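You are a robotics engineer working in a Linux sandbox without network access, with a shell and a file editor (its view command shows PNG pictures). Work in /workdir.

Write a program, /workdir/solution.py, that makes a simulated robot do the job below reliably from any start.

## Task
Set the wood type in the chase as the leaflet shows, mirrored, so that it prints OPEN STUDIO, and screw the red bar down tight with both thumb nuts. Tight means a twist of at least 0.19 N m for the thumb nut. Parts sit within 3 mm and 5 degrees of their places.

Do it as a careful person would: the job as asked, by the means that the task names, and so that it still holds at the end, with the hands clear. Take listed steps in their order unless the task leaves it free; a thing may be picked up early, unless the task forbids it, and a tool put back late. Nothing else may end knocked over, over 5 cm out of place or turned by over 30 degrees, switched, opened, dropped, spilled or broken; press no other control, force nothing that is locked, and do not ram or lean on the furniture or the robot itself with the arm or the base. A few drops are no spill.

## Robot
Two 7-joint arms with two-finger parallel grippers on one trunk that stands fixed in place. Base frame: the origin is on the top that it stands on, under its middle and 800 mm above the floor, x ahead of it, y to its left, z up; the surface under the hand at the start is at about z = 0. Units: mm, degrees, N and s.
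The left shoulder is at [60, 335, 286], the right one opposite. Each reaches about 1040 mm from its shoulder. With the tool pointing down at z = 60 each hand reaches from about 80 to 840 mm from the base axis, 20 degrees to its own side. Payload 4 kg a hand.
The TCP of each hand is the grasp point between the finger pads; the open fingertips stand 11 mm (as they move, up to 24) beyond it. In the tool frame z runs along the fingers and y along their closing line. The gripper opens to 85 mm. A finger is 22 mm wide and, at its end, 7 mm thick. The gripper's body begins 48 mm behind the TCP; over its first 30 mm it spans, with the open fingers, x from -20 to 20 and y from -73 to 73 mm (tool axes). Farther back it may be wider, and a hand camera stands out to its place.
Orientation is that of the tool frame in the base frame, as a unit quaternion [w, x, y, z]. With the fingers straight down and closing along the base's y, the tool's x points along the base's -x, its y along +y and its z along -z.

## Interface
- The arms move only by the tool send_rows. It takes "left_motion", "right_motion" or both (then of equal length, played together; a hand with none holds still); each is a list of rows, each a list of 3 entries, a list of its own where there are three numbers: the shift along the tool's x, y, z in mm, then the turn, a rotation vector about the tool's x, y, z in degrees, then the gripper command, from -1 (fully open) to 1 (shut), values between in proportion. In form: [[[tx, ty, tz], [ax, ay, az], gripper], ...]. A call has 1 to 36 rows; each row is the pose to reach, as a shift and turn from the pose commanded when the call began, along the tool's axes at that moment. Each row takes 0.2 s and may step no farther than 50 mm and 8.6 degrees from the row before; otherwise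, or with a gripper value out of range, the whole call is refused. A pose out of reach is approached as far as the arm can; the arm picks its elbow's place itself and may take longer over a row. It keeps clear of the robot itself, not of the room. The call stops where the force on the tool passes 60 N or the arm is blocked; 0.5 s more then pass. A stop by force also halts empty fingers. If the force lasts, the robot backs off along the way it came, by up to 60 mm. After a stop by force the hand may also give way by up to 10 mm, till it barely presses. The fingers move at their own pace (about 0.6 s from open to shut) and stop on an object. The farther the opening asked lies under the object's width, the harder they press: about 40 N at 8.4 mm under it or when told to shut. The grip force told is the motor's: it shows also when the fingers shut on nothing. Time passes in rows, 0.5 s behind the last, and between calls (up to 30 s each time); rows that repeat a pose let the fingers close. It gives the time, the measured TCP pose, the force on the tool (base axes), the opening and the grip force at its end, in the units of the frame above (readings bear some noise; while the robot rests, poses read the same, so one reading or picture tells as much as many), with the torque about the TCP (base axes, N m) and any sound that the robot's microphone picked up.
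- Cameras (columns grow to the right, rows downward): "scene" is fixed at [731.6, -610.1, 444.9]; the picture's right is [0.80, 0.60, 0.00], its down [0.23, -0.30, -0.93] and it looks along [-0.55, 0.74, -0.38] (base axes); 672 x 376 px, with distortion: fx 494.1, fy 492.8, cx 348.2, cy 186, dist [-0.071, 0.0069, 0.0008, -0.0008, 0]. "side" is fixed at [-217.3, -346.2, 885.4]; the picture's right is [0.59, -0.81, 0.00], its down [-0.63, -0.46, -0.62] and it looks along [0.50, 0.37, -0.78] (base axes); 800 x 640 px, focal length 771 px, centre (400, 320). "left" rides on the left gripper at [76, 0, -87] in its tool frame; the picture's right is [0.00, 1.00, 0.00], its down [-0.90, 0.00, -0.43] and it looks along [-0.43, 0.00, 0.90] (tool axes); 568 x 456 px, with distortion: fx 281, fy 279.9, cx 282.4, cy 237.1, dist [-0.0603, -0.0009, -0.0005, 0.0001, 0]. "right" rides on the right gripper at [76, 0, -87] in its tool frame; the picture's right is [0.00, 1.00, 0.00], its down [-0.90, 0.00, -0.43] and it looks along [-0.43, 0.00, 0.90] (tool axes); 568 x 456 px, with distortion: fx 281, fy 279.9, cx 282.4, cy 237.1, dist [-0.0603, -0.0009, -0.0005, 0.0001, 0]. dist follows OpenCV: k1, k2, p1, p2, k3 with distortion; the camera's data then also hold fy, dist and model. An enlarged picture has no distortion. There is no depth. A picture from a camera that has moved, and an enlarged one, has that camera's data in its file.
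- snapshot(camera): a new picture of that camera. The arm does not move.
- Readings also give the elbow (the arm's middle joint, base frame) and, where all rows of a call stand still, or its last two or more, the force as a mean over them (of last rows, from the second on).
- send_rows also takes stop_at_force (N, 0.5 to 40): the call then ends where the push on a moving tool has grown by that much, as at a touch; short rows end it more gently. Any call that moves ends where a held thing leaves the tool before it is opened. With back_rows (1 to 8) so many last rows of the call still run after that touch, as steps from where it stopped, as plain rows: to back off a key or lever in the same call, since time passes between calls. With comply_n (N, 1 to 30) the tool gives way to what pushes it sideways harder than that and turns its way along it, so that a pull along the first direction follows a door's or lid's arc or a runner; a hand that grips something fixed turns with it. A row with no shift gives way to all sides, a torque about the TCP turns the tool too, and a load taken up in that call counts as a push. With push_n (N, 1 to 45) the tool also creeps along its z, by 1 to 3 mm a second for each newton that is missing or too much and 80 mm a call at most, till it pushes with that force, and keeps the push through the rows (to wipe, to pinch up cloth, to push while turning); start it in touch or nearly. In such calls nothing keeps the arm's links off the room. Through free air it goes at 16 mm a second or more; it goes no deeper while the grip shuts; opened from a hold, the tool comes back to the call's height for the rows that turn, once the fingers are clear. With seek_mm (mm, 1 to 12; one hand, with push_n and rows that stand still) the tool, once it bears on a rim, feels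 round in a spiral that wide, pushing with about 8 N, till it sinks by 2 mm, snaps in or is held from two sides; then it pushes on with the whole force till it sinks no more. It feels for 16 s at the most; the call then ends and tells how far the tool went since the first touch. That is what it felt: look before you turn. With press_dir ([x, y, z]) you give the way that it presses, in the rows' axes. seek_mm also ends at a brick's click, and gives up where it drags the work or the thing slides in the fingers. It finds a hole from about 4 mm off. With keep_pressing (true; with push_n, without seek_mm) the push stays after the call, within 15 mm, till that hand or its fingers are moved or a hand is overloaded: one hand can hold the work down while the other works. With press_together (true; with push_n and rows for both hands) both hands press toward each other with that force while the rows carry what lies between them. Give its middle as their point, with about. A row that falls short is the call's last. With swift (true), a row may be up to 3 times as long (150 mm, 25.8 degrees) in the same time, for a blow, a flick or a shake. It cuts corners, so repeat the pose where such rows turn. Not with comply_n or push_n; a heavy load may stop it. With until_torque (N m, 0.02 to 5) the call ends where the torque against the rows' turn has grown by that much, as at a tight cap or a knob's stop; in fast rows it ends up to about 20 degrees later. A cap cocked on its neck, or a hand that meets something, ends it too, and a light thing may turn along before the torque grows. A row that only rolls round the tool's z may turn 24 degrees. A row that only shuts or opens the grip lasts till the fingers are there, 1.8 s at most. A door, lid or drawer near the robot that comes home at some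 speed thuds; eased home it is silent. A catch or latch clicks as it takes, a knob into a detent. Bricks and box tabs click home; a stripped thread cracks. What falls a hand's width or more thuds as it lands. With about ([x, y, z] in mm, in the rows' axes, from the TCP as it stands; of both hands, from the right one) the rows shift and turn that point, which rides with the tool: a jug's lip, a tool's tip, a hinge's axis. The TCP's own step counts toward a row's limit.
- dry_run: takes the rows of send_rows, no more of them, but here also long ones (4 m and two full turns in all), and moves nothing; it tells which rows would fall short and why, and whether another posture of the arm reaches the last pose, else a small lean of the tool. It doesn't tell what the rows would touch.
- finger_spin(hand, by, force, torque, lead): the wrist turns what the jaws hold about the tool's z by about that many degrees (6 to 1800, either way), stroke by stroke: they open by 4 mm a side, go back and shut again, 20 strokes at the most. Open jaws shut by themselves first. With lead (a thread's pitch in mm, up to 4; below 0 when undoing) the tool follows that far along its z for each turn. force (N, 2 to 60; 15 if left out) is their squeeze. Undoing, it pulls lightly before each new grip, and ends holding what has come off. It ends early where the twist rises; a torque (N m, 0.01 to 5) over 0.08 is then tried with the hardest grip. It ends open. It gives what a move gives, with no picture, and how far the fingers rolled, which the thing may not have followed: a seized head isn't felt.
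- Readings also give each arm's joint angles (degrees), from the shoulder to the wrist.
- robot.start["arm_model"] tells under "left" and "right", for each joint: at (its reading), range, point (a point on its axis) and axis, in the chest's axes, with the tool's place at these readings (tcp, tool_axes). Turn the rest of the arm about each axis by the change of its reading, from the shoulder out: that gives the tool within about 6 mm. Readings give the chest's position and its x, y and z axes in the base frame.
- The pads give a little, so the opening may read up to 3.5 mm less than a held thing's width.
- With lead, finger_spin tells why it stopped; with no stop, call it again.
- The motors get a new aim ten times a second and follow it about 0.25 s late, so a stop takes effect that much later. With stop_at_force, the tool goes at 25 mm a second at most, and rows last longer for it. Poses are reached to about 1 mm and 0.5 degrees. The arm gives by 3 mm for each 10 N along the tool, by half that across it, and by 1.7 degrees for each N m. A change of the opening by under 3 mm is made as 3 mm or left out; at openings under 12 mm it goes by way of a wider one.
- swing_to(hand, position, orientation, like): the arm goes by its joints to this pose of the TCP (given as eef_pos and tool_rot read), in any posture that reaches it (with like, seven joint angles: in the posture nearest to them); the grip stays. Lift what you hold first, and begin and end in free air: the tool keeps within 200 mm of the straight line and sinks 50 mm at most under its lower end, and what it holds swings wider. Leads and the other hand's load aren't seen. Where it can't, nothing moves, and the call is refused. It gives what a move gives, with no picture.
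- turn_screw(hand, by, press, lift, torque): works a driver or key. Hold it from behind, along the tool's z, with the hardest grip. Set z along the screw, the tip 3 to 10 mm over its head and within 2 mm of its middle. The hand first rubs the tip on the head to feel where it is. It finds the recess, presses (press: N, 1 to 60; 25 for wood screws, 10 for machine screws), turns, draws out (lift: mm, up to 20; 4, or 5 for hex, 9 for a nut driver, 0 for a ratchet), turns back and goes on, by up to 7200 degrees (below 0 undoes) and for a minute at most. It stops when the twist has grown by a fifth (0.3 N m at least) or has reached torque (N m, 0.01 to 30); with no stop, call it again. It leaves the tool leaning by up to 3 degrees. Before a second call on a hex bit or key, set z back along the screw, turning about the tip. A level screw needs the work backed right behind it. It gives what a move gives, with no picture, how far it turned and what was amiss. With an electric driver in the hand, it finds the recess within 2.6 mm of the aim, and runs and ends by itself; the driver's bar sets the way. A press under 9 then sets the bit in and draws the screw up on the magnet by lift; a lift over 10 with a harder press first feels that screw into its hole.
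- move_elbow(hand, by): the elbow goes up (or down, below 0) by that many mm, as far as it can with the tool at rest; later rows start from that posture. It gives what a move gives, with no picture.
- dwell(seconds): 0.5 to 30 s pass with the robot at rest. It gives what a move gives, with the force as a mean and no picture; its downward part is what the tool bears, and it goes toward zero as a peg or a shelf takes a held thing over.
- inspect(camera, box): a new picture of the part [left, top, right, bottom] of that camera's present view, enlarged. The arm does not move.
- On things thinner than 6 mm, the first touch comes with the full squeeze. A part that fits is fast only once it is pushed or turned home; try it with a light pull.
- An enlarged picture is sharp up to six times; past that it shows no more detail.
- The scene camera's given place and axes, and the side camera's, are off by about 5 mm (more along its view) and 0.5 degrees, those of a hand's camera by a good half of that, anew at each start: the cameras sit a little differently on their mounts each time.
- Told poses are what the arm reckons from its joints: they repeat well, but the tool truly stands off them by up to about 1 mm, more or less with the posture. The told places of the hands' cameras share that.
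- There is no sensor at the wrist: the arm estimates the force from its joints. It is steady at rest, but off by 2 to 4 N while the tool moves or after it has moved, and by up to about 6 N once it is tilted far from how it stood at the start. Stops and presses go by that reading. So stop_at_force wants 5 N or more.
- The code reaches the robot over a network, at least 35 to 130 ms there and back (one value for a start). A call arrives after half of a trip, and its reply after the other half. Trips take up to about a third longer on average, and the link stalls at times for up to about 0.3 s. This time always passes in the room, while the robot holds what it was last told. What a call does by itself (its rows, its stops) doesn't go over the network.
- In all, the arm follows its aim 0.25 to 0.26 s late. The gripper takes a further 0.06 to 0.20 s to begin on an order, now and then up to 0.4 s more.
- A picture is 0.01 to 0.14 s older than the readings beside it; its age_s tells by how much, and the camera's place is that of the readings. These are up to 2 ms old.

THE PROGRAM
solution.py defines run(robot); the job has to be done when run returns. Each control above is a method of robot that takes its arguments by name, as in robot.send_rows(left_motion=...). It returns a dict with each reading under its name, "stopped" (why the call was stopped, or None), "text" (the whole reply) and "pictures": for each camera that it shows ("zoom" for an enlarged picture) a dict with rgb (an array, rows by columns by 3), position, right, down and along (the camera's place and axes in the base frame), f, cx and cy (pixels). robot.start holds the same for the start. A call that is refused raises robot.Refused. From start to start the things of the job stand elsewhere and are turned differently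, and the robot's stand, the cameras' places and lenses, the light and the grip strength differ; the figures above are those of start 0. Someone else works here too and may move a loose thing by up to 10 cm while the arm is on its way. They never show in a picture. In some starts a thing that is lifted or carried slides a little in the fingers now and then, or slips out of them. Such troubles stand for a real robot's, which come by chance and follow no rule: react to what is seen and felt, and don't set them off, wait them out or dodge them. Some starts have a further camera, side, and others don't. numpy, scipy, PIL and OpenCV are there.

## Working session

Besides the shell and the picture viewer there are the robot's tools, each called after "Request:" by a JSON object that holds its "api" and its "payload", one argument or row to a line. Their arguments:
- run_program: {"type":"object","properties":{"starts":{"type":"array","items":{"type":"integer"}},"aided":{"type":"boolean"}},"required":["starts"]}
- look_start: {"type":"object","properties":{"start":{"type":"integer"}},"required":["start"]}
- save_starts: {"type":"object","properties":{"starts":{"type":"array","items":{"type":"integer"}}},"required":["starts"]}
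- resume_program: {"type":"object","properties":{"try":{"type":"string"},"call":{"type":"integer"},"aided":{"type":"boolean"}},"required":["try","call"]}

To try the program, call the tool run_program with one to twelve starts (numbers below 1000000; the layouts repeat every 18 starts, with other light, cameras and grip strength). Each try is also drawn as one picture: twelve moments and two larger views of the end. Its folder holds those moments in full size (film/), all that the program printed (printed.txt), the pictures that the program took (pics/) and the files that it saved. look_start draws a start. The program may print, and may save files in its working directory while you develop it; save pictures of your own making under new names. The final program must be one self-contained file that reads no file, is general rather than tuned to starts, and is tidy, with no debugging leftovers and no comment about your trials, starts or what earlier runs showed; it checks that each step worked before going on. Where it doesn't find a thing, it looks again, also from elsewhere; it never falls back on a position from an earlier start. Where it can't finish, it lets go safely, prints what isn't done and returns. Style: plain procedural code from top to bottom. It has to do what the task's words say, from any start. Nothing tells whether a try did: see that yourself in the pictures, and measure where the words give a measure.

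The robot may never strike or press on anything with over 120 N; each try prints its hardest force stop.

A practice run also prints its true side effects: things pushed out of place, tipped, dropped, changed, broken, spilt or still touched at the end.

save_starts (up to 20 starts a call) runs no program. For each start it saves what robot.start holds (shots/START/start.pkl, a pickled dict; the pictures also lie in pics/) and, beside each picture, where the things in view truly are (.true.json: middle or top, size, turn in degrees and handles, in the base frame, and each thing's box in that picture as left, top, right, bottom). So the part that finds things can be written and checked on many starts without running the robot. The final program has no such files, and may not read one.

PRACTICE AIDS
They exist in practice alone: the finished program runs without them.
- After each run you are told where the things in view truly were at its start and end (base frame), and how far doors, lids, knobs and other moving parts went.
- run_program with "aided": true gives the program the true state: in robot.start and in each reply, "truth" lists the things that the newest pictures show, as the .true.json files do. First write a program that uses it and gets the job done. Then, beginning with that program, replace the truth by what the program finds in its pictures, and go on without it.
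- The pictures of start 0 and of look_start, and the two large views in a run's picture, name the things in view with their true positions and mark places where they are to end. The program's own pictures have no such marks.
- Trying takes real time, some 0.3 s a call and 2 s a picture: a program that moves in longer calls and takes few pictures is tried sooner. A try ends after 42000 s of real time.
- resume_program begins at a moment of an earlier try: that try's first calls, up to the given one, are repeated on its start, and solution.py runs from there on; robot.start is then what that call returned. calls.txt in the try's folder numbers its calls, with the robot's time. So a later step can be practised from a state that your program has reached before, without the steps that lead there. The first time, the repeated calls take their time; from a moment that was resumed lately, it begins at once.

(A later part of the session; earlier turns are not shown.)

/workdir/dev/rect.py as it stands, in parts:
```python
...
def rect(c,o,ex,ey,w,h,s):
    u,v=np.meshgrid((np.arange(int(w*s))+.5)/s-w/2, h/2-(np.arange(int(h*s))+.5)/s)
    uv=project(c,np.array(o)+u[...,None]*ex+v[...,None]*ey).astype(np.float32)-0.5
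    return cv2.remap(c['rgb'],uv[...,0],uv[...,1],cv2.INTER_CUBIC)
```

```bash
cd /workdir; cat > dev/data.py <<'E'
import cv2,numpy as np,pickle,glob,json
def load(run):
    meta=pickle.load(open(run+'/meta.pkl','rb')); fs=sorted(glob.glob(run+'/pics/*_zoom.png'))
    out=[]
    for m,f in zip(meta,fs):
        c={k:np.array(v) if isinstance(v,list) else v for k,v in json.load(open(f[:-3]+'json')).items()}
        c['rgb']=cv2.imread(f)[...,::-1].copy(); c.update(m); out.append(c)
    return out
def truth(s):
    th={}
    for f in glob.glob(f'shots/{s%18}/pics/*.true.json'):
        for t in json.load(open(f))['things']: th[(t['name'],tuple(t['centre']))]=t
    return list(th.values())
E
python3 - <<'E'
import sys; sys.path.insert(0,'dev')
from data import *
V=load('runs/010_start0')
W=[v for v in V if v['tag']=='wide']
print([ (round(v['f']),v['rgb'].shape) for v in V[:4]])
ims=[cv2.resize(v['rgb'][:300,:,::-1],(568,300)) for v in W]
cv2.imwrite('tmp/m.png',np.vstack([np.hstack(ims[i*3:i*3+3]) for i in range(4)]))
E
```

```text
[(238, (453, 568, 3)), (552, (453, 568, 3)), (587, (453, 568, 3)), (551, (453, 568, 3))]
```

View /workdir/tmp/m.png

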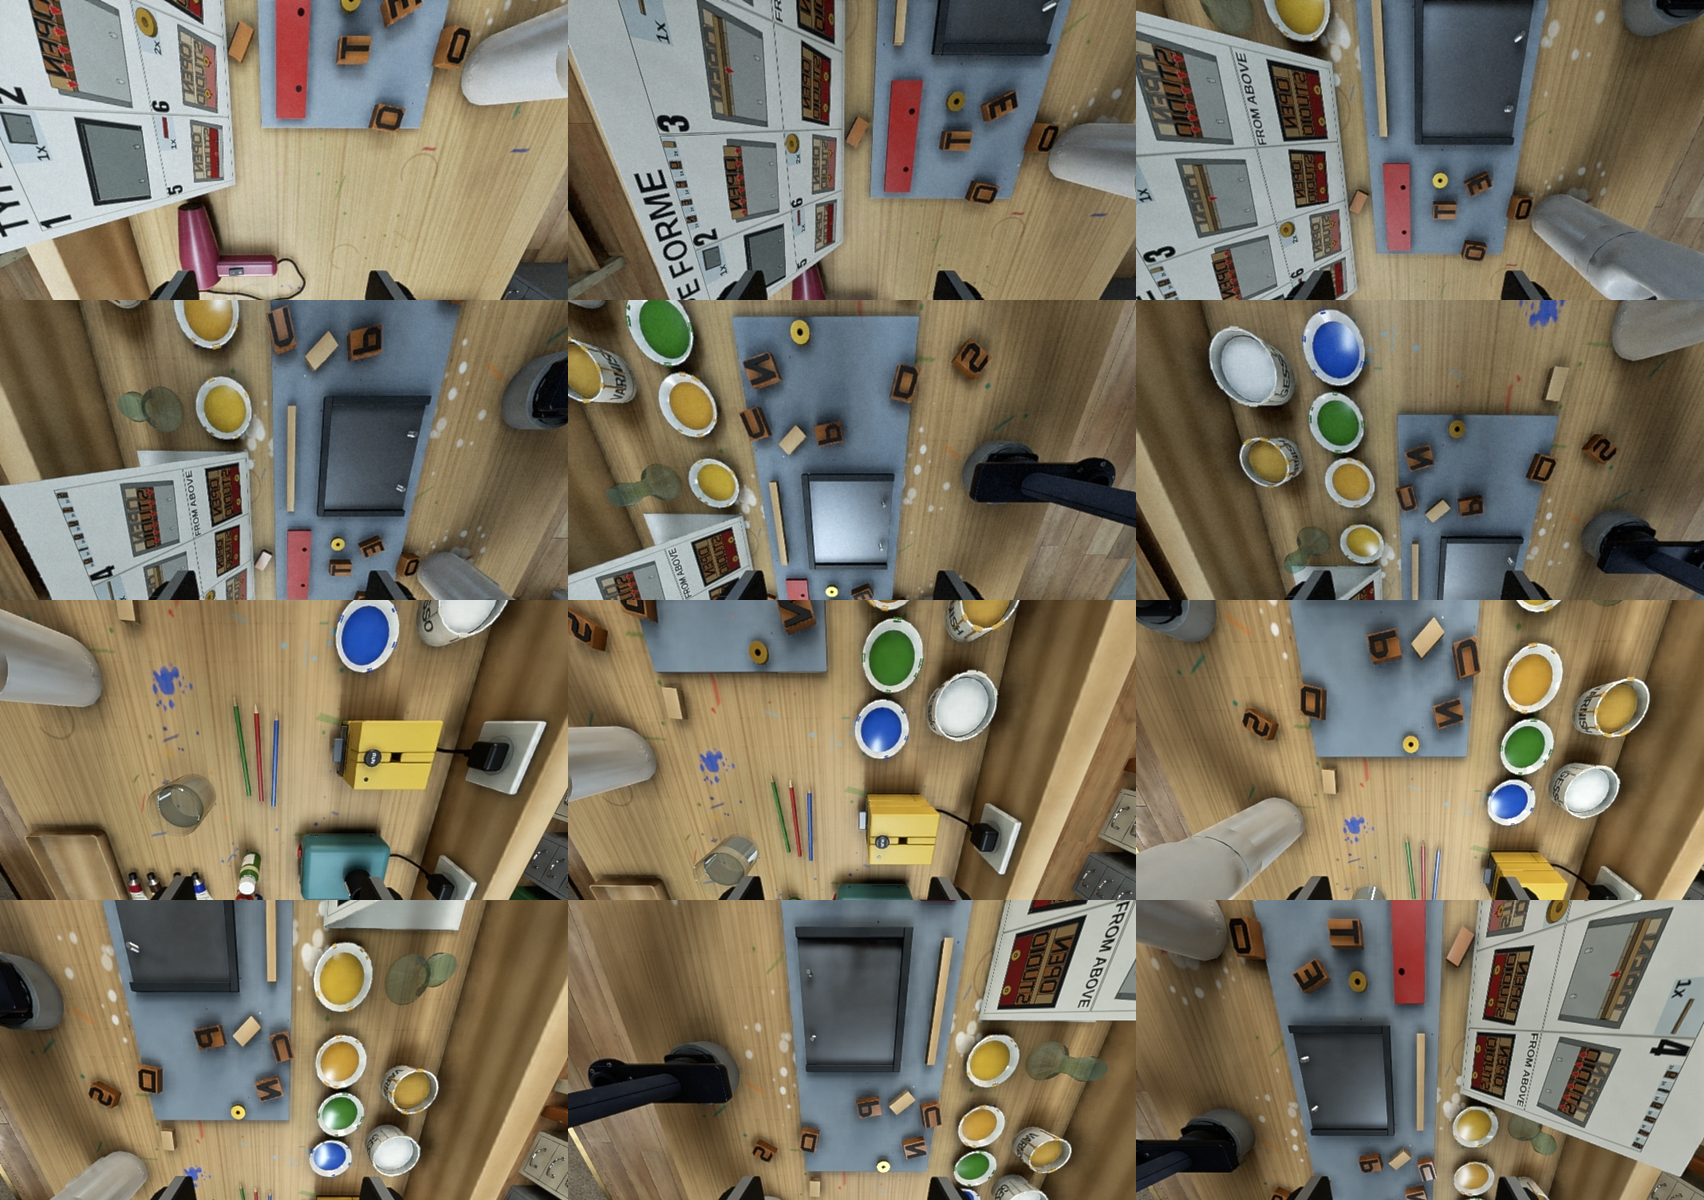

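Request:
{"api": "run_program", "payload": {
  "starts": [1,2,3,5,6,7,8,9],
  "aided": true
}}

```text
start 1: the program ran to its end; ended at 79 s after 112 calls; force stops 0; side effects: none; picture: runs/011_start1/film.png
truly, at the start (base frame, mm): blank spacer middle [281.0, -110.0, 17.0], turned -90.0 degrees; letter o block middle [197.0, 310.0, 21.0], turned -90.0 degrees; letter p block middle [281.0, -46.0, 21.0], turned -90.0 degrees; letter e block middle [217.0, 251.0, 21.0], turned 124.0 degrees; letter n block middle [391.0, -193.0, 21.0], turned 89.0 degrees; blank spacer middle [189.0, -229.0, 13.0], turned 160.0 degrees; letter s block middle [246.0, -300.0, 12.0], turned 5.0 degrees; letter t block middle [384.0, 463.0, 12.0], turned -7.0 degrees; letter u block middle [367.0, -97.0, 21.0], turned -27.0 degrees; letter d block middle [77.0, -69.0, 12.0], turned -72.0 degrees; letter i block middle [281.0, 246.0, 21.0], turned -90.0 degrees; letter o block middle [221.0, 404.0, 21.0], turned 101.0 degrees; spacing strip middle [385.0, 100.0, 17.0], turned -90.0 degrees; red foot bar middle [367.0, 312.0, 14.0], turned -90.0 degrees; thumb nut middle [274.0, 455.0, 7.0], turned -176.0 degrees; thumb nut middle [356.0, -28.0, 16.0], turned -176.0 degrees
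truly, at the end (base frame, mm): blank spacer middle [281.0, -110.0, 17.0], turned -90.0 degrees; letter o block middle [197.0, 310.0, 21.0], turned -90.0 degrees; letter p block middle [281.0, -46.0, 21.0], turned -90.0 degrees; letter e block middle [217.0, 251.0, 21.0], turned 124.0 degrees; letter n block middle [391.0, -193.0, 21.0], turned 89.0 degrees; blank spacer middle [189.0, -229.0, 13.0], turned 160.0 degrees; letter s block middle [246.0, -300.0, 12.0], turned 5.0 degrees; letter t block middle [384.0, 463.0, 12.0], turned -7.0 degrees; letter u block middle [367.0, -97.0, 21.0], turned -27.0 degrees; letter d block middle [77.0, -69.0, 12.0], turned -72.0 degrees; letter i block middle [281.0, 246.0, 21.0], turned -90.0 degrees; letter o block middle [221.0, 404.0, 21.0], turned 101.0 degrees; spacing strip middle [385.0, 100.0, 17.0], turned -90.0 degrees; red foot bar middle [367.0, 312.0, 14.0], turned -90.0 degrees; thumb nut middle [274.0, 455.0, 7.0], turned -176.0 degrees; thumb nut middle [356.0, -28.0, 16.0], turned -176.0 degrees

start 2: the program ran to its end; ended at 91 s after 112 calls; force stops 0; side effects: none; picture: runs/011_start2/film.png
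truly, at the start (base frame, mm): blank spacer middle [311.0, -178.0, 17.0], turned -2.0 degrees; letter o block middle [211.0, 226.0, 21.0], turned 167.0 degrees; letter p block middle [331.0, -96.0, 21.0], turned -90.0 degrees; letter e block middle [283.0, 196.0, 21.0], turned 178.0 degrees; letter n block middle [430.0, -109.0, 21.0], turned 64.0 degrees; blank spacer middle [147.0, -264.0, 8.0], turned -79.0 degrees; letter s block middle [243.0, -133.0, 21.0], turned 141.0 degrees; letter t block middle [484.0, 304.0, 12.0], turned 178.0 degrees; letter u block middle [411.0, -246.0, 21.0], turned 33.0 degrees; letter d block middle [88.0, -87.0, 12.0], turned 69.0 degrees; letter i block middle [354.0, 174.0, 21.0], turned 89.0 degrees; letter o block middle [271.0, 345.0, 21.0], turned -117.0 degrees; spacing strip middle [435.0, 50.0, 17.0], turned -90.0 degrees; red foot bar middle [417.0, 262.0, 14.0], turned -90.0 degrees; thumb nut middle [352.0, 265.0, 16.0], turned -76.0 degrees; thumb nut middle [315.0, -252.0, 16.0], turned 79.0 degrees
truly, at the end (base frame, mm): blank spacer middle [311.0, -178.0, 17.0], turned -2.0 degrees; letter o block middle [211.0, 226.0, 21.0], turned 167.0 degrees; letter p block middle [331.0, -96.0, 21.0], turned -90.0 degrees; letter e block middle [283.0, 196.0, 21.0], turned 178.0 degrees; letter n block middle [430.0, -109.0, 21.0], turned 64.0 degrees; blank spacer middle [147.0, -264.0, 8.0], turned -79.0 degrees; letter s block middle [243.0, -133.0, 21.0], turned 141.0 degrees; letter t block middle [484.0, 304.0, 12.0], turned 178.0 degrees; letter u block middle [411.0, -246.0, 21.0], turned 33.0 degrees; letter d block middle [88.0, -87.0, 12.0], turned 69.0 degrees; letter i block middle [354.0, 174.0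, 21.0], turned 89.0 degrees; letter o block middle [271.0, 345.0, 21.0], turned -117.0 degrees; spacing strip middle [435.0, 50.0, 17.0], turned -90.0 degrees; red foot bar middle [417.0, 262.0, 14.0], turned -90.0 degrees; thumb nut middle [352.0, 265.0, 16.0], turned -76.0 degrees; thumb nut middle [315.0, -252.0, 16.0], turned 79.0 degrees
swing right [ 380. -476.  350.] [-39.8  30.5 -78.   82.   29.7  90.8 144.3]

start 3: the program ran to its end; ended at 84 s after 112 calls; force stops 0; side effects: none; picture: runs/011_start3/film.png
truly, at the start (base frame, mm): blank spacer middle [281.0, -110.0, 17.0], turned -90.0 degrees; letter o block middle [197.0, 310.0, 21.0], turned -90.0 degrees; letter p block middle [281.0, -46.0, 21.0], turned -90.0 degrees; letter e block middle [150.0, 253.0, 20.0], turned 117.0 degrees; letter n block middle [308.0, -174.0, 21.0], turned -16.0 degrees; blank spacer middle [26.0, -204.0, 8.0], turned -172.0 degrees; letter s block middle [218.0, -117.0, 21.0], turned 100.0 degrees; letter t block middle [280.0, 500.0, 12.0], turned -84.0 degrees; letter u block middle [400.0, -66.0, 21.0], turned -87.0 degrees; letter d block middle [241.0, -228.0, 17.0], turned -135.0 degrees; letter i block middle [276.0, 323.0, 21.0], turned -150.0 degrees; letter o block middle [218.0, 407.0, 21.0], turned 109.0 degrees; spacing strip middle [385.0, 100.0, 17.0], turned -90.0 degrees; red foot bar middle [367.0, 312.0, 14.0], turned -90.0 degrees; thumb nut middle [287.0, 408.0, 16.0], turned -176.0 degrees; thumb nut middle [364.0, -161.0, 16.0], turned 46.0 degrees
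truly, at the end (base frame, mm): blank spacer middle [281.0, -110.0, 17.0], turned -90.0 degrees; letter o block middle [197.0, 310.0, 21.0], turned -90.0 degrees; letter p block middle [281.0, -46.0, 21.0], turned -90.0 degrees; letter e block middle [150.0, 253.0, 20.0], turned 117.0 degrees; letter n block middle [308.0, -174.0, 21.0], turned -16.0 degrees; blank spacer middle [26.0, -204.0, 8.0], turned -172.0 degrees; letter s block middle [218.0, -117.0, 21.0], turned 100.0 degrees; letter t block middle [280.0, 500.0, 12.0], turned -84.0 degrees; letter u block middle [400.0, -66.0, 21.0], turned -87.0 degrees; letter d block middle [241.0, -228.0, 17.0], turned -135.0 degrees; letter i block middle [276.0, 323.0, 21.0], turned -150.0 degrees; letter o block middle [218.0, 407.0, 21.0], turned 109.0 degrees; spacing strip middle [385.0, 100.0, 17.0], turned -90.0 degrees; red foot bar middle [367.0, 312.0, 14.0], turned -90.0 degrees; thumb nut middle [287.0, 408.0, 16.0], turned -176.0 degrees; thumb nut middle [364.0, -161.0, 16.0], turned 46.0 degrees
swing right [ 380. -476.  350.] [-41.2  36.6 -88.2  82.3  36.8  95.1 137.2]

start 5: the program ran to its end; ended at 89 s after 112 calls; force stops 0; side effects: none; picture: runs/011_start5/film.png
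truly, at the start (base frame, mm): blank spacer middle [422.0, -134.0, 17.0], turned 31.0 degrees; letter o block middle [226.0, 242.0, 21.0], turned 51.0 degrees; letter p block middle [458.0, -207.0, 21.0], turned 134.0 degrees; letter e block middle [247.0, 146.0, 21.0], turned -90.0 degrees; letter n block middle [307.0, -206.0, 21.0], turned -84.0 degrees; blank spacer middle [205.0, -314.0, 16.0], turned 143.0 degrees; letter s block middle [175.0, -172.0, 12.0], turned 78.0 degrees; letter t block middle [349.0, 379.0, 12.0], turned -141.0 degrees; letter u block middle [397.0, -289.0, 21.0], turned 9.0 degrees; letter d block middle [136.0, -249.0, 12.0], turned -88.0 degrees; letter i block middle [354.0, 140.0, 21.0], turned -38.0 degrees; letter o block middle [229.0, 309.0, 21.0], turned -136.0 degrees; spacing strip middle [435.0, 0.0, 17.0], turned -90.0 degrees; red foot bar middle [417.0, 212.0, 14.0], turned -90.0 degrees; thumb nut middle [323.0, 249.0, 16.0], turned 15.0 degrees; thumb nut middle [397.0, -192.0, 16.0], turned -116.0 degrees
truly, at the end (base frame, mm): blank spacer middle [422.0, -134.0, 17.0], turned 31.0 degrees; letter o block middle [226.0, 242.0, 21.0], turned 51.0 degrees; letter p block middle [458.0, -207.0, 21.0], turned 134.0 degrees; letter e block middle [247.0, 146.0, 21.0], turned -90.0 degrees; letter n block middle [307.0, -206.0, 21.0], turned -84.0 degrees; blank spacer middle [205.0, -314.0, 16.0], turned 143.0 degrees; letter s block middle [175.0, -172.0, 12.0], turned 78.0 degrees; letter t block middle [349.0, 379.0, 12.0], turned -141.0 degrees; letter u block middle [397.0, -289.0, 21.0], turned 9.0 degrees; letter d block middle [136.0, -249.0, 12.0], turned -88.0 degrees; letter i block middle [354.0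, 140.0, 21.0], turned -38.0 degrees; letter o block middle [229.0, 309.0, 21.0], turned -136.0 degrees; spacing strip middle [435.0, 0.0, 17.0], turned -90.0 degrees; red foot bar middle [417.0, 212.0, 14.0], turned -90.0 degrees; thumb nut middle [323.0, 249.0, 16.0], turned 15.0 degrees; thumb nut middle [397.0, -192.0, 16.0], turned -116.0 degrees

start 6: the program ran to its end; ended at 89 s after 112 calls; force stops 0; side effects: none; picture: runs/011_start6/film.png
truly, at the start (base frame, mm): blank spacer middle [475.0, -179.0, 14.0], turned -114.0 degrees; letter o block middle [265.0, 262.0, 21.0], turned -69.0 degrees; letter p block middle [348.0, -107.0, 21.0], turned -146.0 degrees; letter e block middle [283.0, 184.0, 21.0], turned 178.0 degrees; letter n block middle [415.0, -160.0, 21.0], turned -90.0 degrees; blank spacer middle [250.0, -277.0, 12.0], turned -66.0 degrees; letter s block middle [190.0, -167.0, 17.0], turned -64.0 degrees; letter t block middle [350.0, 239.0, 21.0], turned -118.0 degrees; letter u block middle [398.0, -222.0, 21.0], turned -60.0 degrees; letter d block middle [262.0, -157.0, 21.0], turned 19.0 degrees; letter i block middle [331.0, 196.0, 21.0], turned -90.0 degrees; letter o block middle [247.0, 324.0, 21.0], turned -90.0 degrees; spacing strip middle [435.0, 50.0, 17.0], turned -90.0 degrees; red foot bar middle [417.0, 262.0, 14.0], turned -90.0 degrees; thumb nut middle [331.0, 324.0, 16.0], turned -90.0 degrees; thumb nut middle [399.0, -75.0, 16.0], turned 83.0 degrees
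truly, at the end (base frame, mm): blank spacer middle [475.0, -179.0, 14.0], turned -114.0 degrees; letter o block middle [265.0, 262.0, 21.0], turned -69.0 degrees; letter p block middle [348.0, -107.0, 21.0], turned -146.0 degrees; letter e block middle [283.0, 184.0, 21.0], turned 178.0 degrees; letter n block middle [415.0, -160.0, 21.0], turned -90.0 degrees; blank spacer middle [250.0, -277.0, 12.0], turned -66.0 degrees; letter s block middle [190.0, -167.0, 17.0], turned -64.0 degrees; letter t block middle [350.0, 239.0, 21.0], turned -118.0 degrees; letter u block middle [398.0, -222.0, 21.0], turned -60.0 degrees; letter d block middle [262.0, -157.0, 21.0], turned 19.0 degrees; letter i block middle [331.0, 196.0, 21.0], turned -90.0 degrees; letter o block middle [247.0, 324.0, 21.0], turned -90.0 degrees; spacing strip middle [435.0, 50.0, 17.0], turned -90.0 degrees; red foot bar middle [417.0, 262.0, 14.0], turned -90.0 degrees; thumb nut middle [331.0, 324.0, 16.0], turned -90.0 degrees; thumb nut middle [399.0, -75.0, 16.0], turned 83.0 degrees
swing right [ 330. -236.  350.] [-44.7  19.1 -57.1  84.8  16.   85.2  77.1]

start 7: the program ran to its end; ended at 87 s after 112 calls; force stops 0; side effects: none; picture: runs/011_start7/film.png
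truly, at the start (base frame, mm): blank spacer middle [452.0, -149.0, 17.0], turned 139.0 degrees; letter o block middle [247.0, 260.0, 21.0], turned -90.0 degrees; letter p block middle [360.0, -250.0, 21.0], turned -170.0 degrees; letter e block middle [247.0, 196.0, 21.0], turned -90.0 degrees; letter n block middle [432.0, -240.0, 21.0], turned -69.0 degrees; blank spacer middle [140.0, -276.0, 8.0], turned -122.0 degrees; letter s block middle [187.0, -203.0, 16.0], turned -93.0 degrees; letter t block middle [331.0, 260.0, 21.0], turned -90.0 degrees; letter u block middle [387.0, -101.0, 21.0], turned 172.0 degrees; letter d block middle [280.0, -190.0, 21.0], turned -104.0 degrees; letter i block middle [331.0, 196.0, 21.0], turned -90.0 degrees; letter o block middle [247.0, 324.0, 21.0], turned -90.0 degrees; spacing strip middle [435.0, 50.0, 17.0], turned -90.0 degrees; red foot bar middle [417.0, 262.0, 14.0], turned -90.0 degrees; thumb nut middle [423.0, 438.0, 7.0], turned -70.0 degrees; thumb nut middle [473.0, -91.0, 11.0], turned -21.0 degrees
truly, at the end (base frame, mm): blank spacer middle [452.0, -149.0, 17.0], turned 139.0 degrees; letter o block middle [247.0, 260.0, 21.0], turned -90.0 degrees; letter p block middle [360.0, -250.0, 21.0], turned -170.0 degrees; letter e block middle [247.0, 196.0, 21.0], turned -90.0 degrees; letter n block middle [432.0, -240.0, 21.0], turned -69.0 degrees; blank spacer middle [140.0, -276.0, 8.0], turned -122.0 degrees; letter s block middle [187.0, -203.0, 16.0], turned -93.0 degrees; letter t block middle [331.0, 260.0, 21.0], turned -90.0 degrees; letter u block middle [387.0, -101.0, 21.0], turned 172.0 degrees; letter d block middle [280.0, -190.0, 21.0], turned -104.0 degrees; letter i block middle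 [331.0, 196.0, 21.0], turned -90.0 degrees; letter o block middle [247.0, 324.0, 21.0], turned -90.0 degrees; spacing strip middle [435.0, 50.0, 17.0], turned -90.0 degrees; red foot bar middle [417.0, 262.0, 14.0], turned -90.0 degrees; thumb nut middle [423.0, 438.0, 7.0], turned -70.0 degrees; thumb nut middle [473.0, -91.0, 11.0], turned -21.0 degrees

start 8: the program ran to its end; ended at 82 s after 112 calls; force stops 0; side effects: none; picture: runs/011_start8/film.png
truly, at the start (base frame, mm): blank spacer middle [463.0, -177.0, 17.0], turned 7.0 degrees; letter o block middle [286.0, 268.0, 21.0], turned -153.0 degrees; letter p block middle [318.0, -173.0, 21.0], turned -59.0 degrees; letter e block middle [211.0, 251.0, 21.0], turned -66.0 degrees; letter n block middle [399.0, -230.0, 21.0], turned 72.0 degrees; blank spacer middle [141.0, -221.0, 8.0], turned -77.0 degrees; letter s block middle [191.0, -154.0, 16.0], turned -177.0 degrees; letter t block middle [479.0, 332.0, 16.0], turned -2.0 degrees; letter u block middle [477.0, -233.0, 18.0], turned 80.0 degrees; letter d block middle [297.0, -349.0, 12.0], turned -68.0 degrees; letter i block middle [331.0, 196.0, 21.0], turned -90.0 degrees; letter o block middle [211.0, 340.0, 21.0], turned 176.0 degrees; spacing strip middle [435.0, 50.0, 17.0], turned -90.0 degrees; red foot bar middle [417.0, 262.0, 14.0], turned -90.0 degrees; thumb nut middle [374.0, 425.0, 7.0], turned 66.0 degrees; thumb nut middle [474.0, -107.0, 11.0], turned -83.0 degrees
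truly, at the end (base frame, mm): blank spacer middle [463.0, -177.0, 17.0], turned 7.0 degrees; letter o block middle [286.0, 268.0, 21.0], turned -153.0 degrees; letter p block middle [318.0, -173.0, 21.0], turned -59.0 degrees; letter e block middle [211.0, 251.0, 21.0], turned -66.0 degrees; letter n block middle [399.0, -230.0, 21.0], turned 72.0 degrees; blank spacer middle [141.0, -221.0, 8.0], turned -77.0 degrees; letter s block middle [191.0, -154.0, 16.0], turned -177.0 degrees; letter t block middle [479.0, 332.0, 16.0], turned -2.0 degrees; letter u block middle [477.0, -233.0, 18.0], turned 80.0 degrees; letter d block middle [297.0, -349.0, 12.0], turned -68.0 degrees; letter i block middle [331.0, 196.0, 21.0], turned -90.0 degrees; letter o block middle [211.0, 340.0, 21.0], turned 176.0 degrees; spacing strip middle [435.0, 50.0, 17.0], turned -90.0 degrees; red foot bar middle [417.0, 262.0, 14.0], turned -90.0 degrees; thumb nut middle [374.0, 425.0, 7.0], turned 66.0 degrees; thumb nut middle [474.0, -107.0, 11.0], turned -83.0 degrees

start 9: the program ran to its end; ended at 88 s after 112 calls; force stops 0; side effects: none; picture: runs/011_start9/film.png
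truly, at the start (base frame, mm): blank spacer middle [474.0, -287.0, 14.0], turned -100.0 degrees; letter o block middle [278.0, 214.0, 21.0], turned -5.0 degrees; letter p block middle [426.0, -132.0, 21.0], turned -108.0 degrees; letter e block middle [215.0, 152.0, 21.0], turned 180.0 degrees; letter n block middle [391.0, -225.0, 21.0], turned 158.0 degrees; blank spacer middle [149.0, -318.0, 8.0], turned -142.0 degrees; letter s block middle [258.0, -184.0, 21.0], turned -96.0 degrees; letter t block middle [351.0, 293.0, 21.0], turned 70.0 degrees; letter u block middle [391.0, -288.0, 21.0], turned -17.0 degrees; letter d block middle [162.0, -196.0, 12.0], turned -79.0 degrees; letter i block middle [352.0, 162.0, 21.0], turned -96.0 degrees; letter o block middle [247.0, 274.0, 21.0], turned -90.0 degrees; spacing strip middle [435.0, 0.0, 17.0], turned -90.0 degrees; red foot bar middle [417.0, 212.0, 14.0], turned -90.0 degrees; thumb nut middle [476.0, 286.0, 9.0], turned -105.0 degrees; thumb nut middle [331.0, -123.0, 16.0], turned -90.0 degrees
truly, at the end (base frame, mm): blank spacer middle [474.0, -287.0, 14.0], turned -100.0 degrees; letter o block middle [278.0, 214.0, 21.0], turned -5.0 degrees; letter p block middle [426.0, -132.0, 21.0], turned -108.0 degrees; letter e block middle [215.0, 152.0, 21.0], turned 180.0 degrees; letter n block middle [391.0, -225.0, 21.0], turned 158.0 degrees; blank spacer middle [149.0, -318.0, 8.0], turned -142.0 degrees; letter s block middle [258.0, -184.0, 21.0], turned -96.0 degrees; letter t block middle [351.0, 293.0, 21.0], turned 70.0 degrees; letter u block middle [391.0, -288.0, 21.0], turned -17.0 degrees; letter d block middle [162.0, -196.0, 12.0], turned -79.0 degrees; letter i block middle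 [352.0, 162.0, 21.0], turned -96.0 degrees; letter o block middle [247.0, 274.0, 21.0], turned -90.0 degrees; spacing strip middle [435.0, 0.0, 17.0], turned -90.0 degrees; red foot bar middle [417.0, 212.0, 14.0], turned -90.0 degrees; thumb nut middle [476.0, 286.0, 9.0], turned -105.0 degrees; thumb nut middle [331.0, -123.0, 16.0], turned -90.0 degrees
swing right [ 380. -476.  350.] [111.8 -37.7  73.2  95.1  36.1  96.  141.7]
```

Request:
{"api": "run_program", "payload": {
  "starts": [10,11,12,13,14,15,16,17],
  "aided": true
}}

```text
start 10: the program ran to its end; ended at 95 s after 112 calls; force stops 0; side effects: none; picture: runs/012_start10/film.png
truly, at the start (base frame, mm): blank spacer middle [344.0, -257.0, 17.0], turned -49.0 degrees; letter o block middle [247.0, 260.0, 21.0], turned -90.0 degrees; letter p block middle [320.0, -171.0, 21.0], turned 10.0 degrees; letter e block middle [236.0, 203.0, 21.0], turned -33.0 degrees; letter n block middle [448.0, -259.0, 21.0], turned -170.0 degrees; blank spacer middle [248.0, -264.0, 16.0], turned -21.0 degrees; letter s block middle [147.0, -204.0, 12.0], turned 90.0 degrees; letter t block middle [331.0, 260.0, 21.0], turned -90.0 degrees; letter u block middle [415.0, -96.0, 21.0], turned -90.0 degrees; letter d block middle [107.0, -91.0, 12.0], turned -121.0 degrees; letter i block middle [331.0, 196.0, 21.0], turned -90.0 degrees; letter o block middle [250.0, 313.0, 21.0], turned -176.0 degrees; spacing strip middle [435.0, 50.0, 17.0], turned -90.0 degrees; red foot bar middle [417.0, 262.0, 14.0], turned -90.0 degrees; thumb nut middle [345.0, 445.0, 7.0], turned 111.0 degrees; thumb nut middle [472.0, -194.0, 12.0], turned -138.0 degrees
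truly, at the end (base frame, mm): blank spacer middle [344.0, -257.0, 17.0], turned -49.0 degrees; letter o block middle [247.0, 260.0, 21.0], turned -90.0 degrees; letter p block middle [320.0, -171.0, 21.0], turned 10.0 degrees; letter e block middle [236.0, 203.0, 21.0], turned -33.0 degrees; letter n block middle [448.0, -259.0, 21.0], turned -170.0 degrees; blank spacer middle [248.0, -264.0, 16.0], turned -21.0 degrees; letter s block middle [147.0, -204.0, 12.0], turned 90.0 degrees; letter t block middle [331.0, 260.0, 21.0], turned -90.0 degrees; letter u block middle [415.0, -96.0, 21.0], turned -90.0 degrees; letter d block middle [107.0, -91.0, 12.0], turned -121.0 degrees; letter i block middle [331.0, 196.0, 21.0], turned -90.0 degrees; letter o block middle [250.0, 313.0, 21.0], turned -176.0 degrees; spacing strip middle [435.0, 50.0, 17.0], turned -90.0 degrees; red foot bar middle [417.0, 262.0, 14.0], turned -90.0 degrees; thumb nut middle [345.0, 445.0, 7.0], turned 111.0 degrees; thumb nut middle [472.0, -194.0, 12.0], turned -138.0 degrees
swing right [ 380. -476.  350.] [117.3 -39.   74.5  93.1  37.8  97.1 138.6]

start 11: the program ran to its end; ended at 79 s after 112 calls; force stops 0; side effects: none; picture: runs/012_start11/film.png
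truly, at the start (base frame, mm): blank spacer middle [402.0, -98.0, 17.0], turned 24.0 degrees; letter o block middle [197.0, 260.0, 21.0], turned -90.0 degrees; letter p block middle [281.0, -96.0, 21.0], turned -90.0 degrees; letter e block middle [158.0, 210.0, 21.0], turned 86.0 degrees; letter n block middle [302.0, -160.0, 21.0], turned 137.0 degrees; blank spacer middle [222.0, -339.0, 8.0], turned 110.0 degrees; letter s block middle [243.0, -278.0, 17.0], turned 51.0 degrees; letter t block middle [281.0, 260.0, 21.0], turned -90.0 degrees; letter u block middle [406.0, -235.0, 21.0], turned 1.0 degrees; letter d block middle [51.0, -82.0, 12.0], turned -174.0 degrees; letter i block middle [292.0, 199.0, 21.0], turned -15.0 degrees; letter o block middle [195.0, 351.0, 21.0], turned 157.0 degrees; spacing strip middle [385.0, 50.0, 17.0], turned -90.0 degrees; red foot bar middle [381.0, 342.0, 14.0], turned -69.0 degrees; thumb nut middle [281.0, 324.0, 16.0], turned -90.0 degrees; thumb nut middle [335.0, -254.0, 16.0], turned 24.0 degrees
truly, at the end (base frame, mm): blank spacer middle [402.0, -98.0, 17.0], turned 24.0 degrees; letter o block middle [197.0, 260.0, 21.0], turned -90.0 degrees; letter p block middle [281.0, -96.0, 21.0], turned -90.0 degrees; letter e block middle [158.0, 210.0, 21.0], turned 86.0 degrees; letter n block middle [302.0, -160.0, 21.0], turned 137.0 degrees; blank spacer middle [222.0, -339.0, 8.0], turned 110.0 degrees; letter s block middle [243.0, -278.0, 17.0], turned 51.0 degrees; letter t block middle [281.0, 260.0, 21.0], turned -90.0 degrees; letter u block middle [406.0, -235.0, 21.0], turned 1.0 degrees; letter d block middle [51.0, -82.0, 12.0], turned -174.0 degrees; letter i block middle [292.0, 199.0, 21.0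], turned -15.0 degrees; letter o block middle [195.0, 351.0, 21.0], turned 157.0 degrees; spacing strip middle [385.0, 50.0, 17.0], turned -90.0 degrees; red foot bar middle [381.0, 342.0, 14.0], turned -69.0 degrees; thumb nut middle [281.0, 324.0, 16.0], turned -90.0 degrees; thumb nut middle [335.0, -254.0, 16.0], turned 24.0 degrees
swing right [ 380. -476.  350.] [-40.4  32.4 -81.5  82.2  32.2  92.  141.8]

start 12: the program ran to its end; ended at 88 s after 112 calls; force stops 0; side effects: none; picture: runs/012_start12/film.png
truly, at the start (base frame, mm): blank spacer middle [418.0, -203.0, 17.0], turned -53.0 degrees; letter o block middle [247.0, 310.0, 21.0], turned -90.0 degrees; letter p block middle [331.0, -46.0, 21.0], turned -90.0 degrees; letter e block middle [247.0, 246.0, 21.0], turned -90.0 degrees; letter n block middle [448.0, -137.0, 21.0], turned -113.0 degrees; blank spacer middle [276.0, -167.0, 17.0], turned 109.0 degrees; letter s block middle [156.0, -126.0, 12.0], turned -36.0 degrees; letter t block middle [409.0, 451.0, 12.0], turned 77.0 degrees; letter u block middle [335.0, -112.0, 21.0], turned -65.0 degrees; letter d block middle [106.0, -31.0, 12.0], turned 150.0 degrees; letter i block middle [342.0, 283.0, 21.0], turned 142.0 degrees; letter o block middle [278.0, 399.0, 21.0], turned 1.0 degrees; spacing strip middle [435.0, 100.0, 17.0], turned -90.0 degrees; red foot bar middle [417.0, 312.0, 14.0], turned -90.0 degrees; thumb nut middle [357.0, 355.0, 16.0], turned -10.0 degrees; thumb nut middle [331.0, -174.0, 16.0], turned -90.0 degrees
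truly, at the end (base frame, mm): blank spacer middle [418.0, -203.0, 17.0], turned -53.0 degrees; letter o block middle [247.0, 310.0, 21.0], turned -90.0 degrees; letter p block middle [331.0, -46.0, 21.0], turned -90.0 degrees; letter e block middle [247.0, 246.0, 21.0], turned -90.0 degrees; letter n block middle [448.0, -137.0, 21.0], turned -113.0 degrees; blank spacer middle [276.0, -167.0, 17.0], turned 109.0 degrees; letter s block middle [156.0, -126.0, 12.0], turned -36.0 degrees; letter t block middle [409.0, 451.0, 12.0], turned 77.0 degrees; letter u block middle [335.0, -112.0, 21.0], turned -65.0 degrees; letter d block middle [106.0, -31.0, 12.0], turned 150.0 degrees; letter i block middle [342.0, 283.0, 21.0], turned 142.0 degrees; letter o block middle [278.0, 399.0, 21.0], turned 1.0 degrees; spacing strip middle [435.0, 100.0, 17.0], turned -90.0 degrees; red foot bar middle [417.0, 312.0, 14.0], turned -90.0 degrees; thumb nut middle [357.0, 355.0, 16.0], turned -10.0 degrees; thumb nut middle [331.0, -174.0, 16.0], turned -90.0 degrees

start 13: the program ran to its end; ended at 82 s after 112 calls; force stops 0; side effects: none; picture: runs/012_start13/film.png
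truly, at the start (base frame, mm): blank spacer middle [395.0, -77.0, 17.0], turned -115.0 degrees; letter o block middle [247.0, 310.0, 21.0], turned -90.0 degrees; letter p block middle [474.0, -53.0, 18.0], turned -88.0 degrees; letter e block middle [227.0, 241.0, 21.0], turned 95.0 degrees; letter n block middle [422.0, -168.0, 21.0], turned 47.0 degrees; blank spacer middle [273.0, -272.0, 8.0], turned -99.0 degrees; letter s block middle [282.0, -201.0, 21.0], turned 34.0 degrees; letter t block middle [331.0, 310.0, 21.0], turned -90.0 degrees; letter u block middle [317.0, -50.0, 21.0], turned 58.0 degrees; letter d block middle [125.0, -130.0, 12.0], turned -123.0 degrees; letter i block middle [331.0, 246.0, 21.0], turned -90.0 degrees; letter o block middle [216.0, 366.0, 21.0], turned 156.0 degrees; spacing strip middle [435.0, 100.0, 17.0], turned -90.0 degrees; red foot bar middle [410.0, 379.0, 14.0], turned 98.0 degrees; thumb nut middle [346.0, 461.0, 7.0], turned 102.0 degrees; thumb nut middle [331.0, -174.0, 16.0], turned -90.0 degrees
truly, at the end (base frame, mm): blank spacer middle [395.0, -77.0, 17.0], turned -115.0 degrees; letter o block middle [247.0, 310.0, 21.0], turned -90.0 degrees; letter p block middle [474.0, -53.0, 18.0], turned -88.0 degrees; letter e block middle [227.0, 241.0, 21.0], turned 95.0 degrees; letter n block middle [422.0, -168.0, 21.0], turned 47.0 degrees; blank spacer middle [273.0, -272.0, 8.0], turned -99.0 degrees; letter s block middle [282.0, -201.0, 21.0], turned 34.0 degrees; letter t block middle [331.0, 310.0, 21.0], turned -90.0 degrees; letter u block middle [317.0, -50.0, 21.0], turned 58.0 degrees; letter d block middle [125.0, -130.0, 12.0], turned -123.0 degrees; letter i block middle [331.0, 246.0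, 21.0], turned -90.0 degrees; letter o block middle [216.0, 366.0, 21.0], turned 156.0 degrees; spacing strip middle [435.0, 100.0, 17.0], turned -90.0 degrees; red foot bar middle [410.0, 379.0, 14.0], turned 98.0 degrees; thumb nut middle [346.0, 461.0, 7.0], turned 102.0 degrees; thumb nut middle [331.0, -174.0, 16.0], turned -90.0 degrees

start 14: the program ran to its end; ended at 93 s after 112 calls; force stops 0; side effects: none; picture: runs/012_start14/film.png
truly, at the start (base frame, mm): blank spacer middle [431.0, -245.0, 17.0], turned -25.0 degrees; letter o block middle [247.0, 260.0, 21.0], turned -90.0 degrees; letter p block middle [331.0, -96.0, 21.0], turned -90.0 degrees; letter e block middle [247.0, 196.0, 21.0], turned -90.0 degrees; letter n block middle [333.0, -154.0, 21.0], turned 167.0 degrees; blank spacer middle [252.0, -320.0, 8.0], turned 75.0 degrees; letter s block middle [125.0, -151.0, 12.0], turned 98.0 degrees; letter t block middle [362.0, 377.0, 17.0], turned 179.0 degrees; letter u block middle [461.0, -86.0, 21.0], turned -61.0 degrees; letter d block middle [195.0, -98.0, 18.0], turned -146.0 degrees; letter i block middle [331.0, 196.0, 21.0], turned -90.0 degrees; letter o block middle [225.0, 352.0, 21.0], turned 76.0 degrees; spacing strip middle [435.0, 50.0, 17.0], turned -90.0 degrees; red foot bar middle [417.0, 262.0, 14.0], turned -90.0 degrees; thumb nut middle [340.0, 242.0, 16.0], turned -123.0 degrees; thumb nut middle [429.0, -185.0, 16.0], turned -52.0 degrees
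truly, at the end (base frame, mm): blank spacer middle [431.0, -245.0, 17.0], turned -25.0 degrees; letter o block middle [247.0, 260.0, 21.0], turned -90.0 degrees; letter p block middle [331.0, -96.0, 21.0], turned -90.0 degrees; letter e block middle [247.0, 196.0, 21.0], turned -90.0 degrees; letter n block middle [333.0, -154.0, 21.0], turned 167.0 degrees; blank spacer middle [252.0, -320.0, 8.0], turned 75.0 degrees; letter s block middle [125.0, -151.0, 12.0], turned 98.0 degrees; letter t block middle [362.0, 377.0, 17.0], turned 179.0 degrees; letter u block middle [461.0, -86.0, 21.0], turned -61.0 degrees; letter d block middle [195.0, -98.0, 18.0], turned -146.0 degrees; letter i block middle [331.0, 196.0, 21.0], turned -90.0 degrees; letter o block middle [225.0, 352.0, 21.0], turned 76.0 degrees; spacing strip middle [435.0, 50.0, 17.0], turned -90.0 degrees; red foot bar middle [417.0, 262.0, 14.0], turned -90.0 degrees; thumb nut middle [340.0, 242.0, 16.0], turned -123.0 degrees; thumb nut middle [429.0, -185.0, 16.0], turned -52.0 degrees
swing right [ 380. -476.  350.] [-45.6  34.9 -88.7  84.4  35.   93.8 139.9]

start 15: the program ran to its end; ended at 79 s after 108 calls; force stops 0; side effects: none; picture: runs/012_start15/film.png
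truly, at the start (base frame, mm): blank spacer middle [354.0, 3.0, 17.0], turned 145.0 degrees; letter o block middle [171.0, 376.0, 21.0], turned 20.0 degrees; letter p block middle [268.0, 15.0, 21.0], turned 138.0 degrees; letter e block middle [202.0, 280.0, 21.0], turned 108.0 degrees; letter n block middle [413.0, -111.0, 21.0], turned -28.0 degrees; blank spacer middle [141.0, -153.0, 14.0], turned 115.0 degrees; letter s block middle [125.0, 15.0, 12.0], turned -121.0 degrees; letter t block middle [299.0, 363.0, 21.0], turned 109.0 degrees; letter u block middle [349.0, -119.0, 21.0], turned 59.0 degrees; letter d block middle [219.0, -61.0, 21.0], turned -59.0 degrees; letter i block middle [421.0, 496.0, 12.0], turned -142.0 degrees; letter o block middle [228.0, 443.0, 21.0], turned 10.0 degrees; spacing strip middle [385.0, 150.0, 17.0], turned -90.0 degrees; red foot bar middle [367.0, 362.0, 14.0], turned -90.0 degrees; thumb nut middle [304.0, 514.0, 7.0], turned -16.0 degrees; thumb nut middle [362.0, -56.0, 16.0], turned 104.0 degrees
truly, at the end (base frame, mm): blank spacer middle [354.0, 3.0, 17.0], turned 145.0 degrees; letter o block middle [171.0, 376.0, 21.0], turned 20.0 degrees; letter p block middle [268.0, 15.0, 21.0], turned 138.0 degrees; letter e block middle [202.0, 280.0, 21.0], turned 108.0 degrees; letter n block middle [413.0, -111.0, 21.0], turned -28.0 degrees; blank spacer middle [141.0, -153.0, 14.0], turned 115.0 degrees; letter s block middle [125.0, 15.0, 12.0], turned -121.0 degrees; letter t block middle [299.0, 363.0, 21.0], turned 109.0 degrees; letter u block middle [349.0, -119.0, 21.0], turned 59.0 degrees; letter d block middle [219.0, -61.0, 21.0], turned -59.0 degrees; letter i block middle [421.0, 496.0, 12.0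], turned -142.0 degrees; letter o block middle [228.0, 443.0, 21.0], turned 10.0 degrees; spacing strip middle [385.0, 150.0, 17.0], turned -90.0 degrees; red foot bar middle [367.0, 362.0, 14.0], turned -90.0 degrees; thumb nut middle [304.0, 514.0, 7.0], turned -16.0 degrees; thumb nut middle [362.0, -56.0, 16.0], turned 104.0 degrees
swing left [380. 476. 350.] [-52.4  34.1 -91.9  87.3  34.1  93.1 142.4]
no view left 180

start 16: the program ran to its end; ended at 82 s after 112 calls; force stops 0; side effects: none; picture: runs/012_start16/film.png
truly, at the start (base frame, mm): blank spacer middle [265.0, -284.0, 17.0], turned -60.0 degrees; letter o block middle [197.0, 210.0, 21.0], turned -90.0 degrees; letter p block middle [281.0, -146.0, 21.0], turned -90.0 degrees; letter e block middle [165.0, 156.0, 21.0], turned 117.0 degrees; letter n block middle [365.0, -210.0, 21.0], turned -90.0 degrees; blank spacer middle [193.0, -317.0, 15.0], turned -8.0 degrees; letter s block middle [239.0, -388.0, 12.0], turned -125.0 degrees; letter t block middle [281.0, 210.0, 21.0], turned -90.0 degrees; letter u block middle [398.0, -148.0, 21.0], turned -114.0 degrees; letter d block middle [46.0, -161.0, 12.0], turned 49.0 degrees; letter i block middle [281.0, 146.0, 21.0], turned -90.0 degrees; letter o block middle [247.0, 286.0, 21.0], turned 121.0 degrees; spacing strip middle [385.0, 0.0, 17.0], turned -90.0 degrees; red foot bar middle [367.0, 212.0, 14.0], turned -90.0 degrees; thumb nut middle [408.0, 367.0, 7.0], turned -175.0 degrees; thumb nut middle [379.0, -305.0, 16.0], turned 60.0 degrees
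truly, at the end (base frame, mm): blank spacer middle [265.0, -284.0, 17.0], turned -60.0 degrees; letter o block middle [197.0, 210.0, 21.0], turned -90.0 degrees; letter p block middle [281.0, -146.0, 21.0], turned -90.0 degrees; letter e block middle [165.0, 156.0, 21.0], turned 117.0 degrees; letter n block middle [365.0, -210.0, 21.0], turned -90.0 degrees; blank spacer middle [193.0, -317.0, 15.0], turned -8.0 degrees; letter s block middle [239.0, -388.0, 12.0], turned -125.0 degrees; letter t block middle [281.0, 210.0, 21.0], turned -90.0 degrees; letter u block middle [398.0, -148.0, 21.0], turned -114.0 degrees; letter d block middle [46.0, -161.0, 12.0], turned 49.0 degrees; letter i block middle [281.0, 146.0, 21.0], turned -90.0 degrees; letter o block middle [247.0, 286.0, 21.0], turned 121.0 degrees; spacing strip middle [385.0, 0.0, 17.0], turned -90.0 degrees; red foot bar middle [367.0, 212.0, 14.0], turned -90.0 degrees; thumb nut middle [408.0, 367.0, 7.0], turned -175.0 degrees; thumb nut middle [379.0, -305.0, 16.0], turned 60.0 degrees
swing left [380. 476. 350.] [ 34.4  47.8 -14.9  26.5  11.4 106.4 138.7]

start 17: the program ran to its end; ended at 88 s after 112 calls; force stops 0; side effects: none; picture: runs/012_start17/film.png
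truly, at the start (base frame, mm): blank spacer middle [342.0, -192.0, 17.0], turned -119.0 degrees; letter o block middle [172.0, 300.0, 21.0], turned 27.0 degrees; letter p block middle [305.0, -74.0, 21.0], turned -169.0 degrees; letter e block middle [197.0, 246.0, 21.0], turned -90.0 degrees; letter n block middle [406.0, -198.0, 21.0], turned -153.0 degrees; blank spacer middle [225.0, -206.0, 17.0], turned -134.0 degrees; letter s block middle [130.0, -83.0, 12.0], turned 97.0 degrees; letter t block middle [301.0, 424.0, 17.0], turned 180.0 degrees; letter u block middle [197.0, -30.0, 21.0], turned -101.0 degrees; letter d block middle [53.0, -103.0, 12.0], turned 7.0 degrees; letter i block middle [290.0, 306.0, 21.0], turned 147.0 degrees; letter o block middle [157.0, 383.0, 21.0], turned 12.0 degrees; spacing strip middle [385.0, 100.0, 17.0], turned -90.0 degrees; red foot bar middle [367.0, 312.0, 14.0], turned -90.0 degrees; thumb nut middle [275.0, 240.0, 16.0], turned 66.0 degrees; thumb nut middle [423.0, -43.0, 11.0], turned -94.0 degrees
truly, at the end (base frame, mm): blank spacer middle [342.0, -192.0, 17.0], turned -119.0 degrees; letter o block middle [172.0, 300.0, 21.0], turned 27.0 degrees; letter p block middle [305.0, -74.0, 21.0], turned -169.0 degrees; letter e block middle [197.0, 246.0, 21.0], turned -90.0 degrees; letter n block middle [406.0, -198.0, 21.0], turned -153.0 degrees; blank spacer middle [225.0, -206.0, 17.0], turned -134.0 degrees; letter s block middle [130.0, -83.0, 12.0], turned 97.0 degrees; letter t block middle [301.0, 424.0, 17.0], turned 180.0 degrees; letter u block middle [197.0, -30.0, 21.0], turned -101.0 degrees; letter d block middle [53.0, -103.0, 12.0], turned 7.0 degrees; letter i block middle [290.0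, 306.0, 21.0], turned 147.0 degrees; letter o block middle [157.0, 383.0, 21.0], turned 12.0 degrees; spacing strip middle [385.0, 100.0, 17.0], turned -90.0 degrees; red foot bar middle [367.0, 312.0, 14.0], turned -90.0 degrees; thumb nut middle [275.0, 240.0, 16.0], turned 66.0 degrees; thumb nut middle [423.0, -43.0, 11.0], turned -94.0 degrees
```

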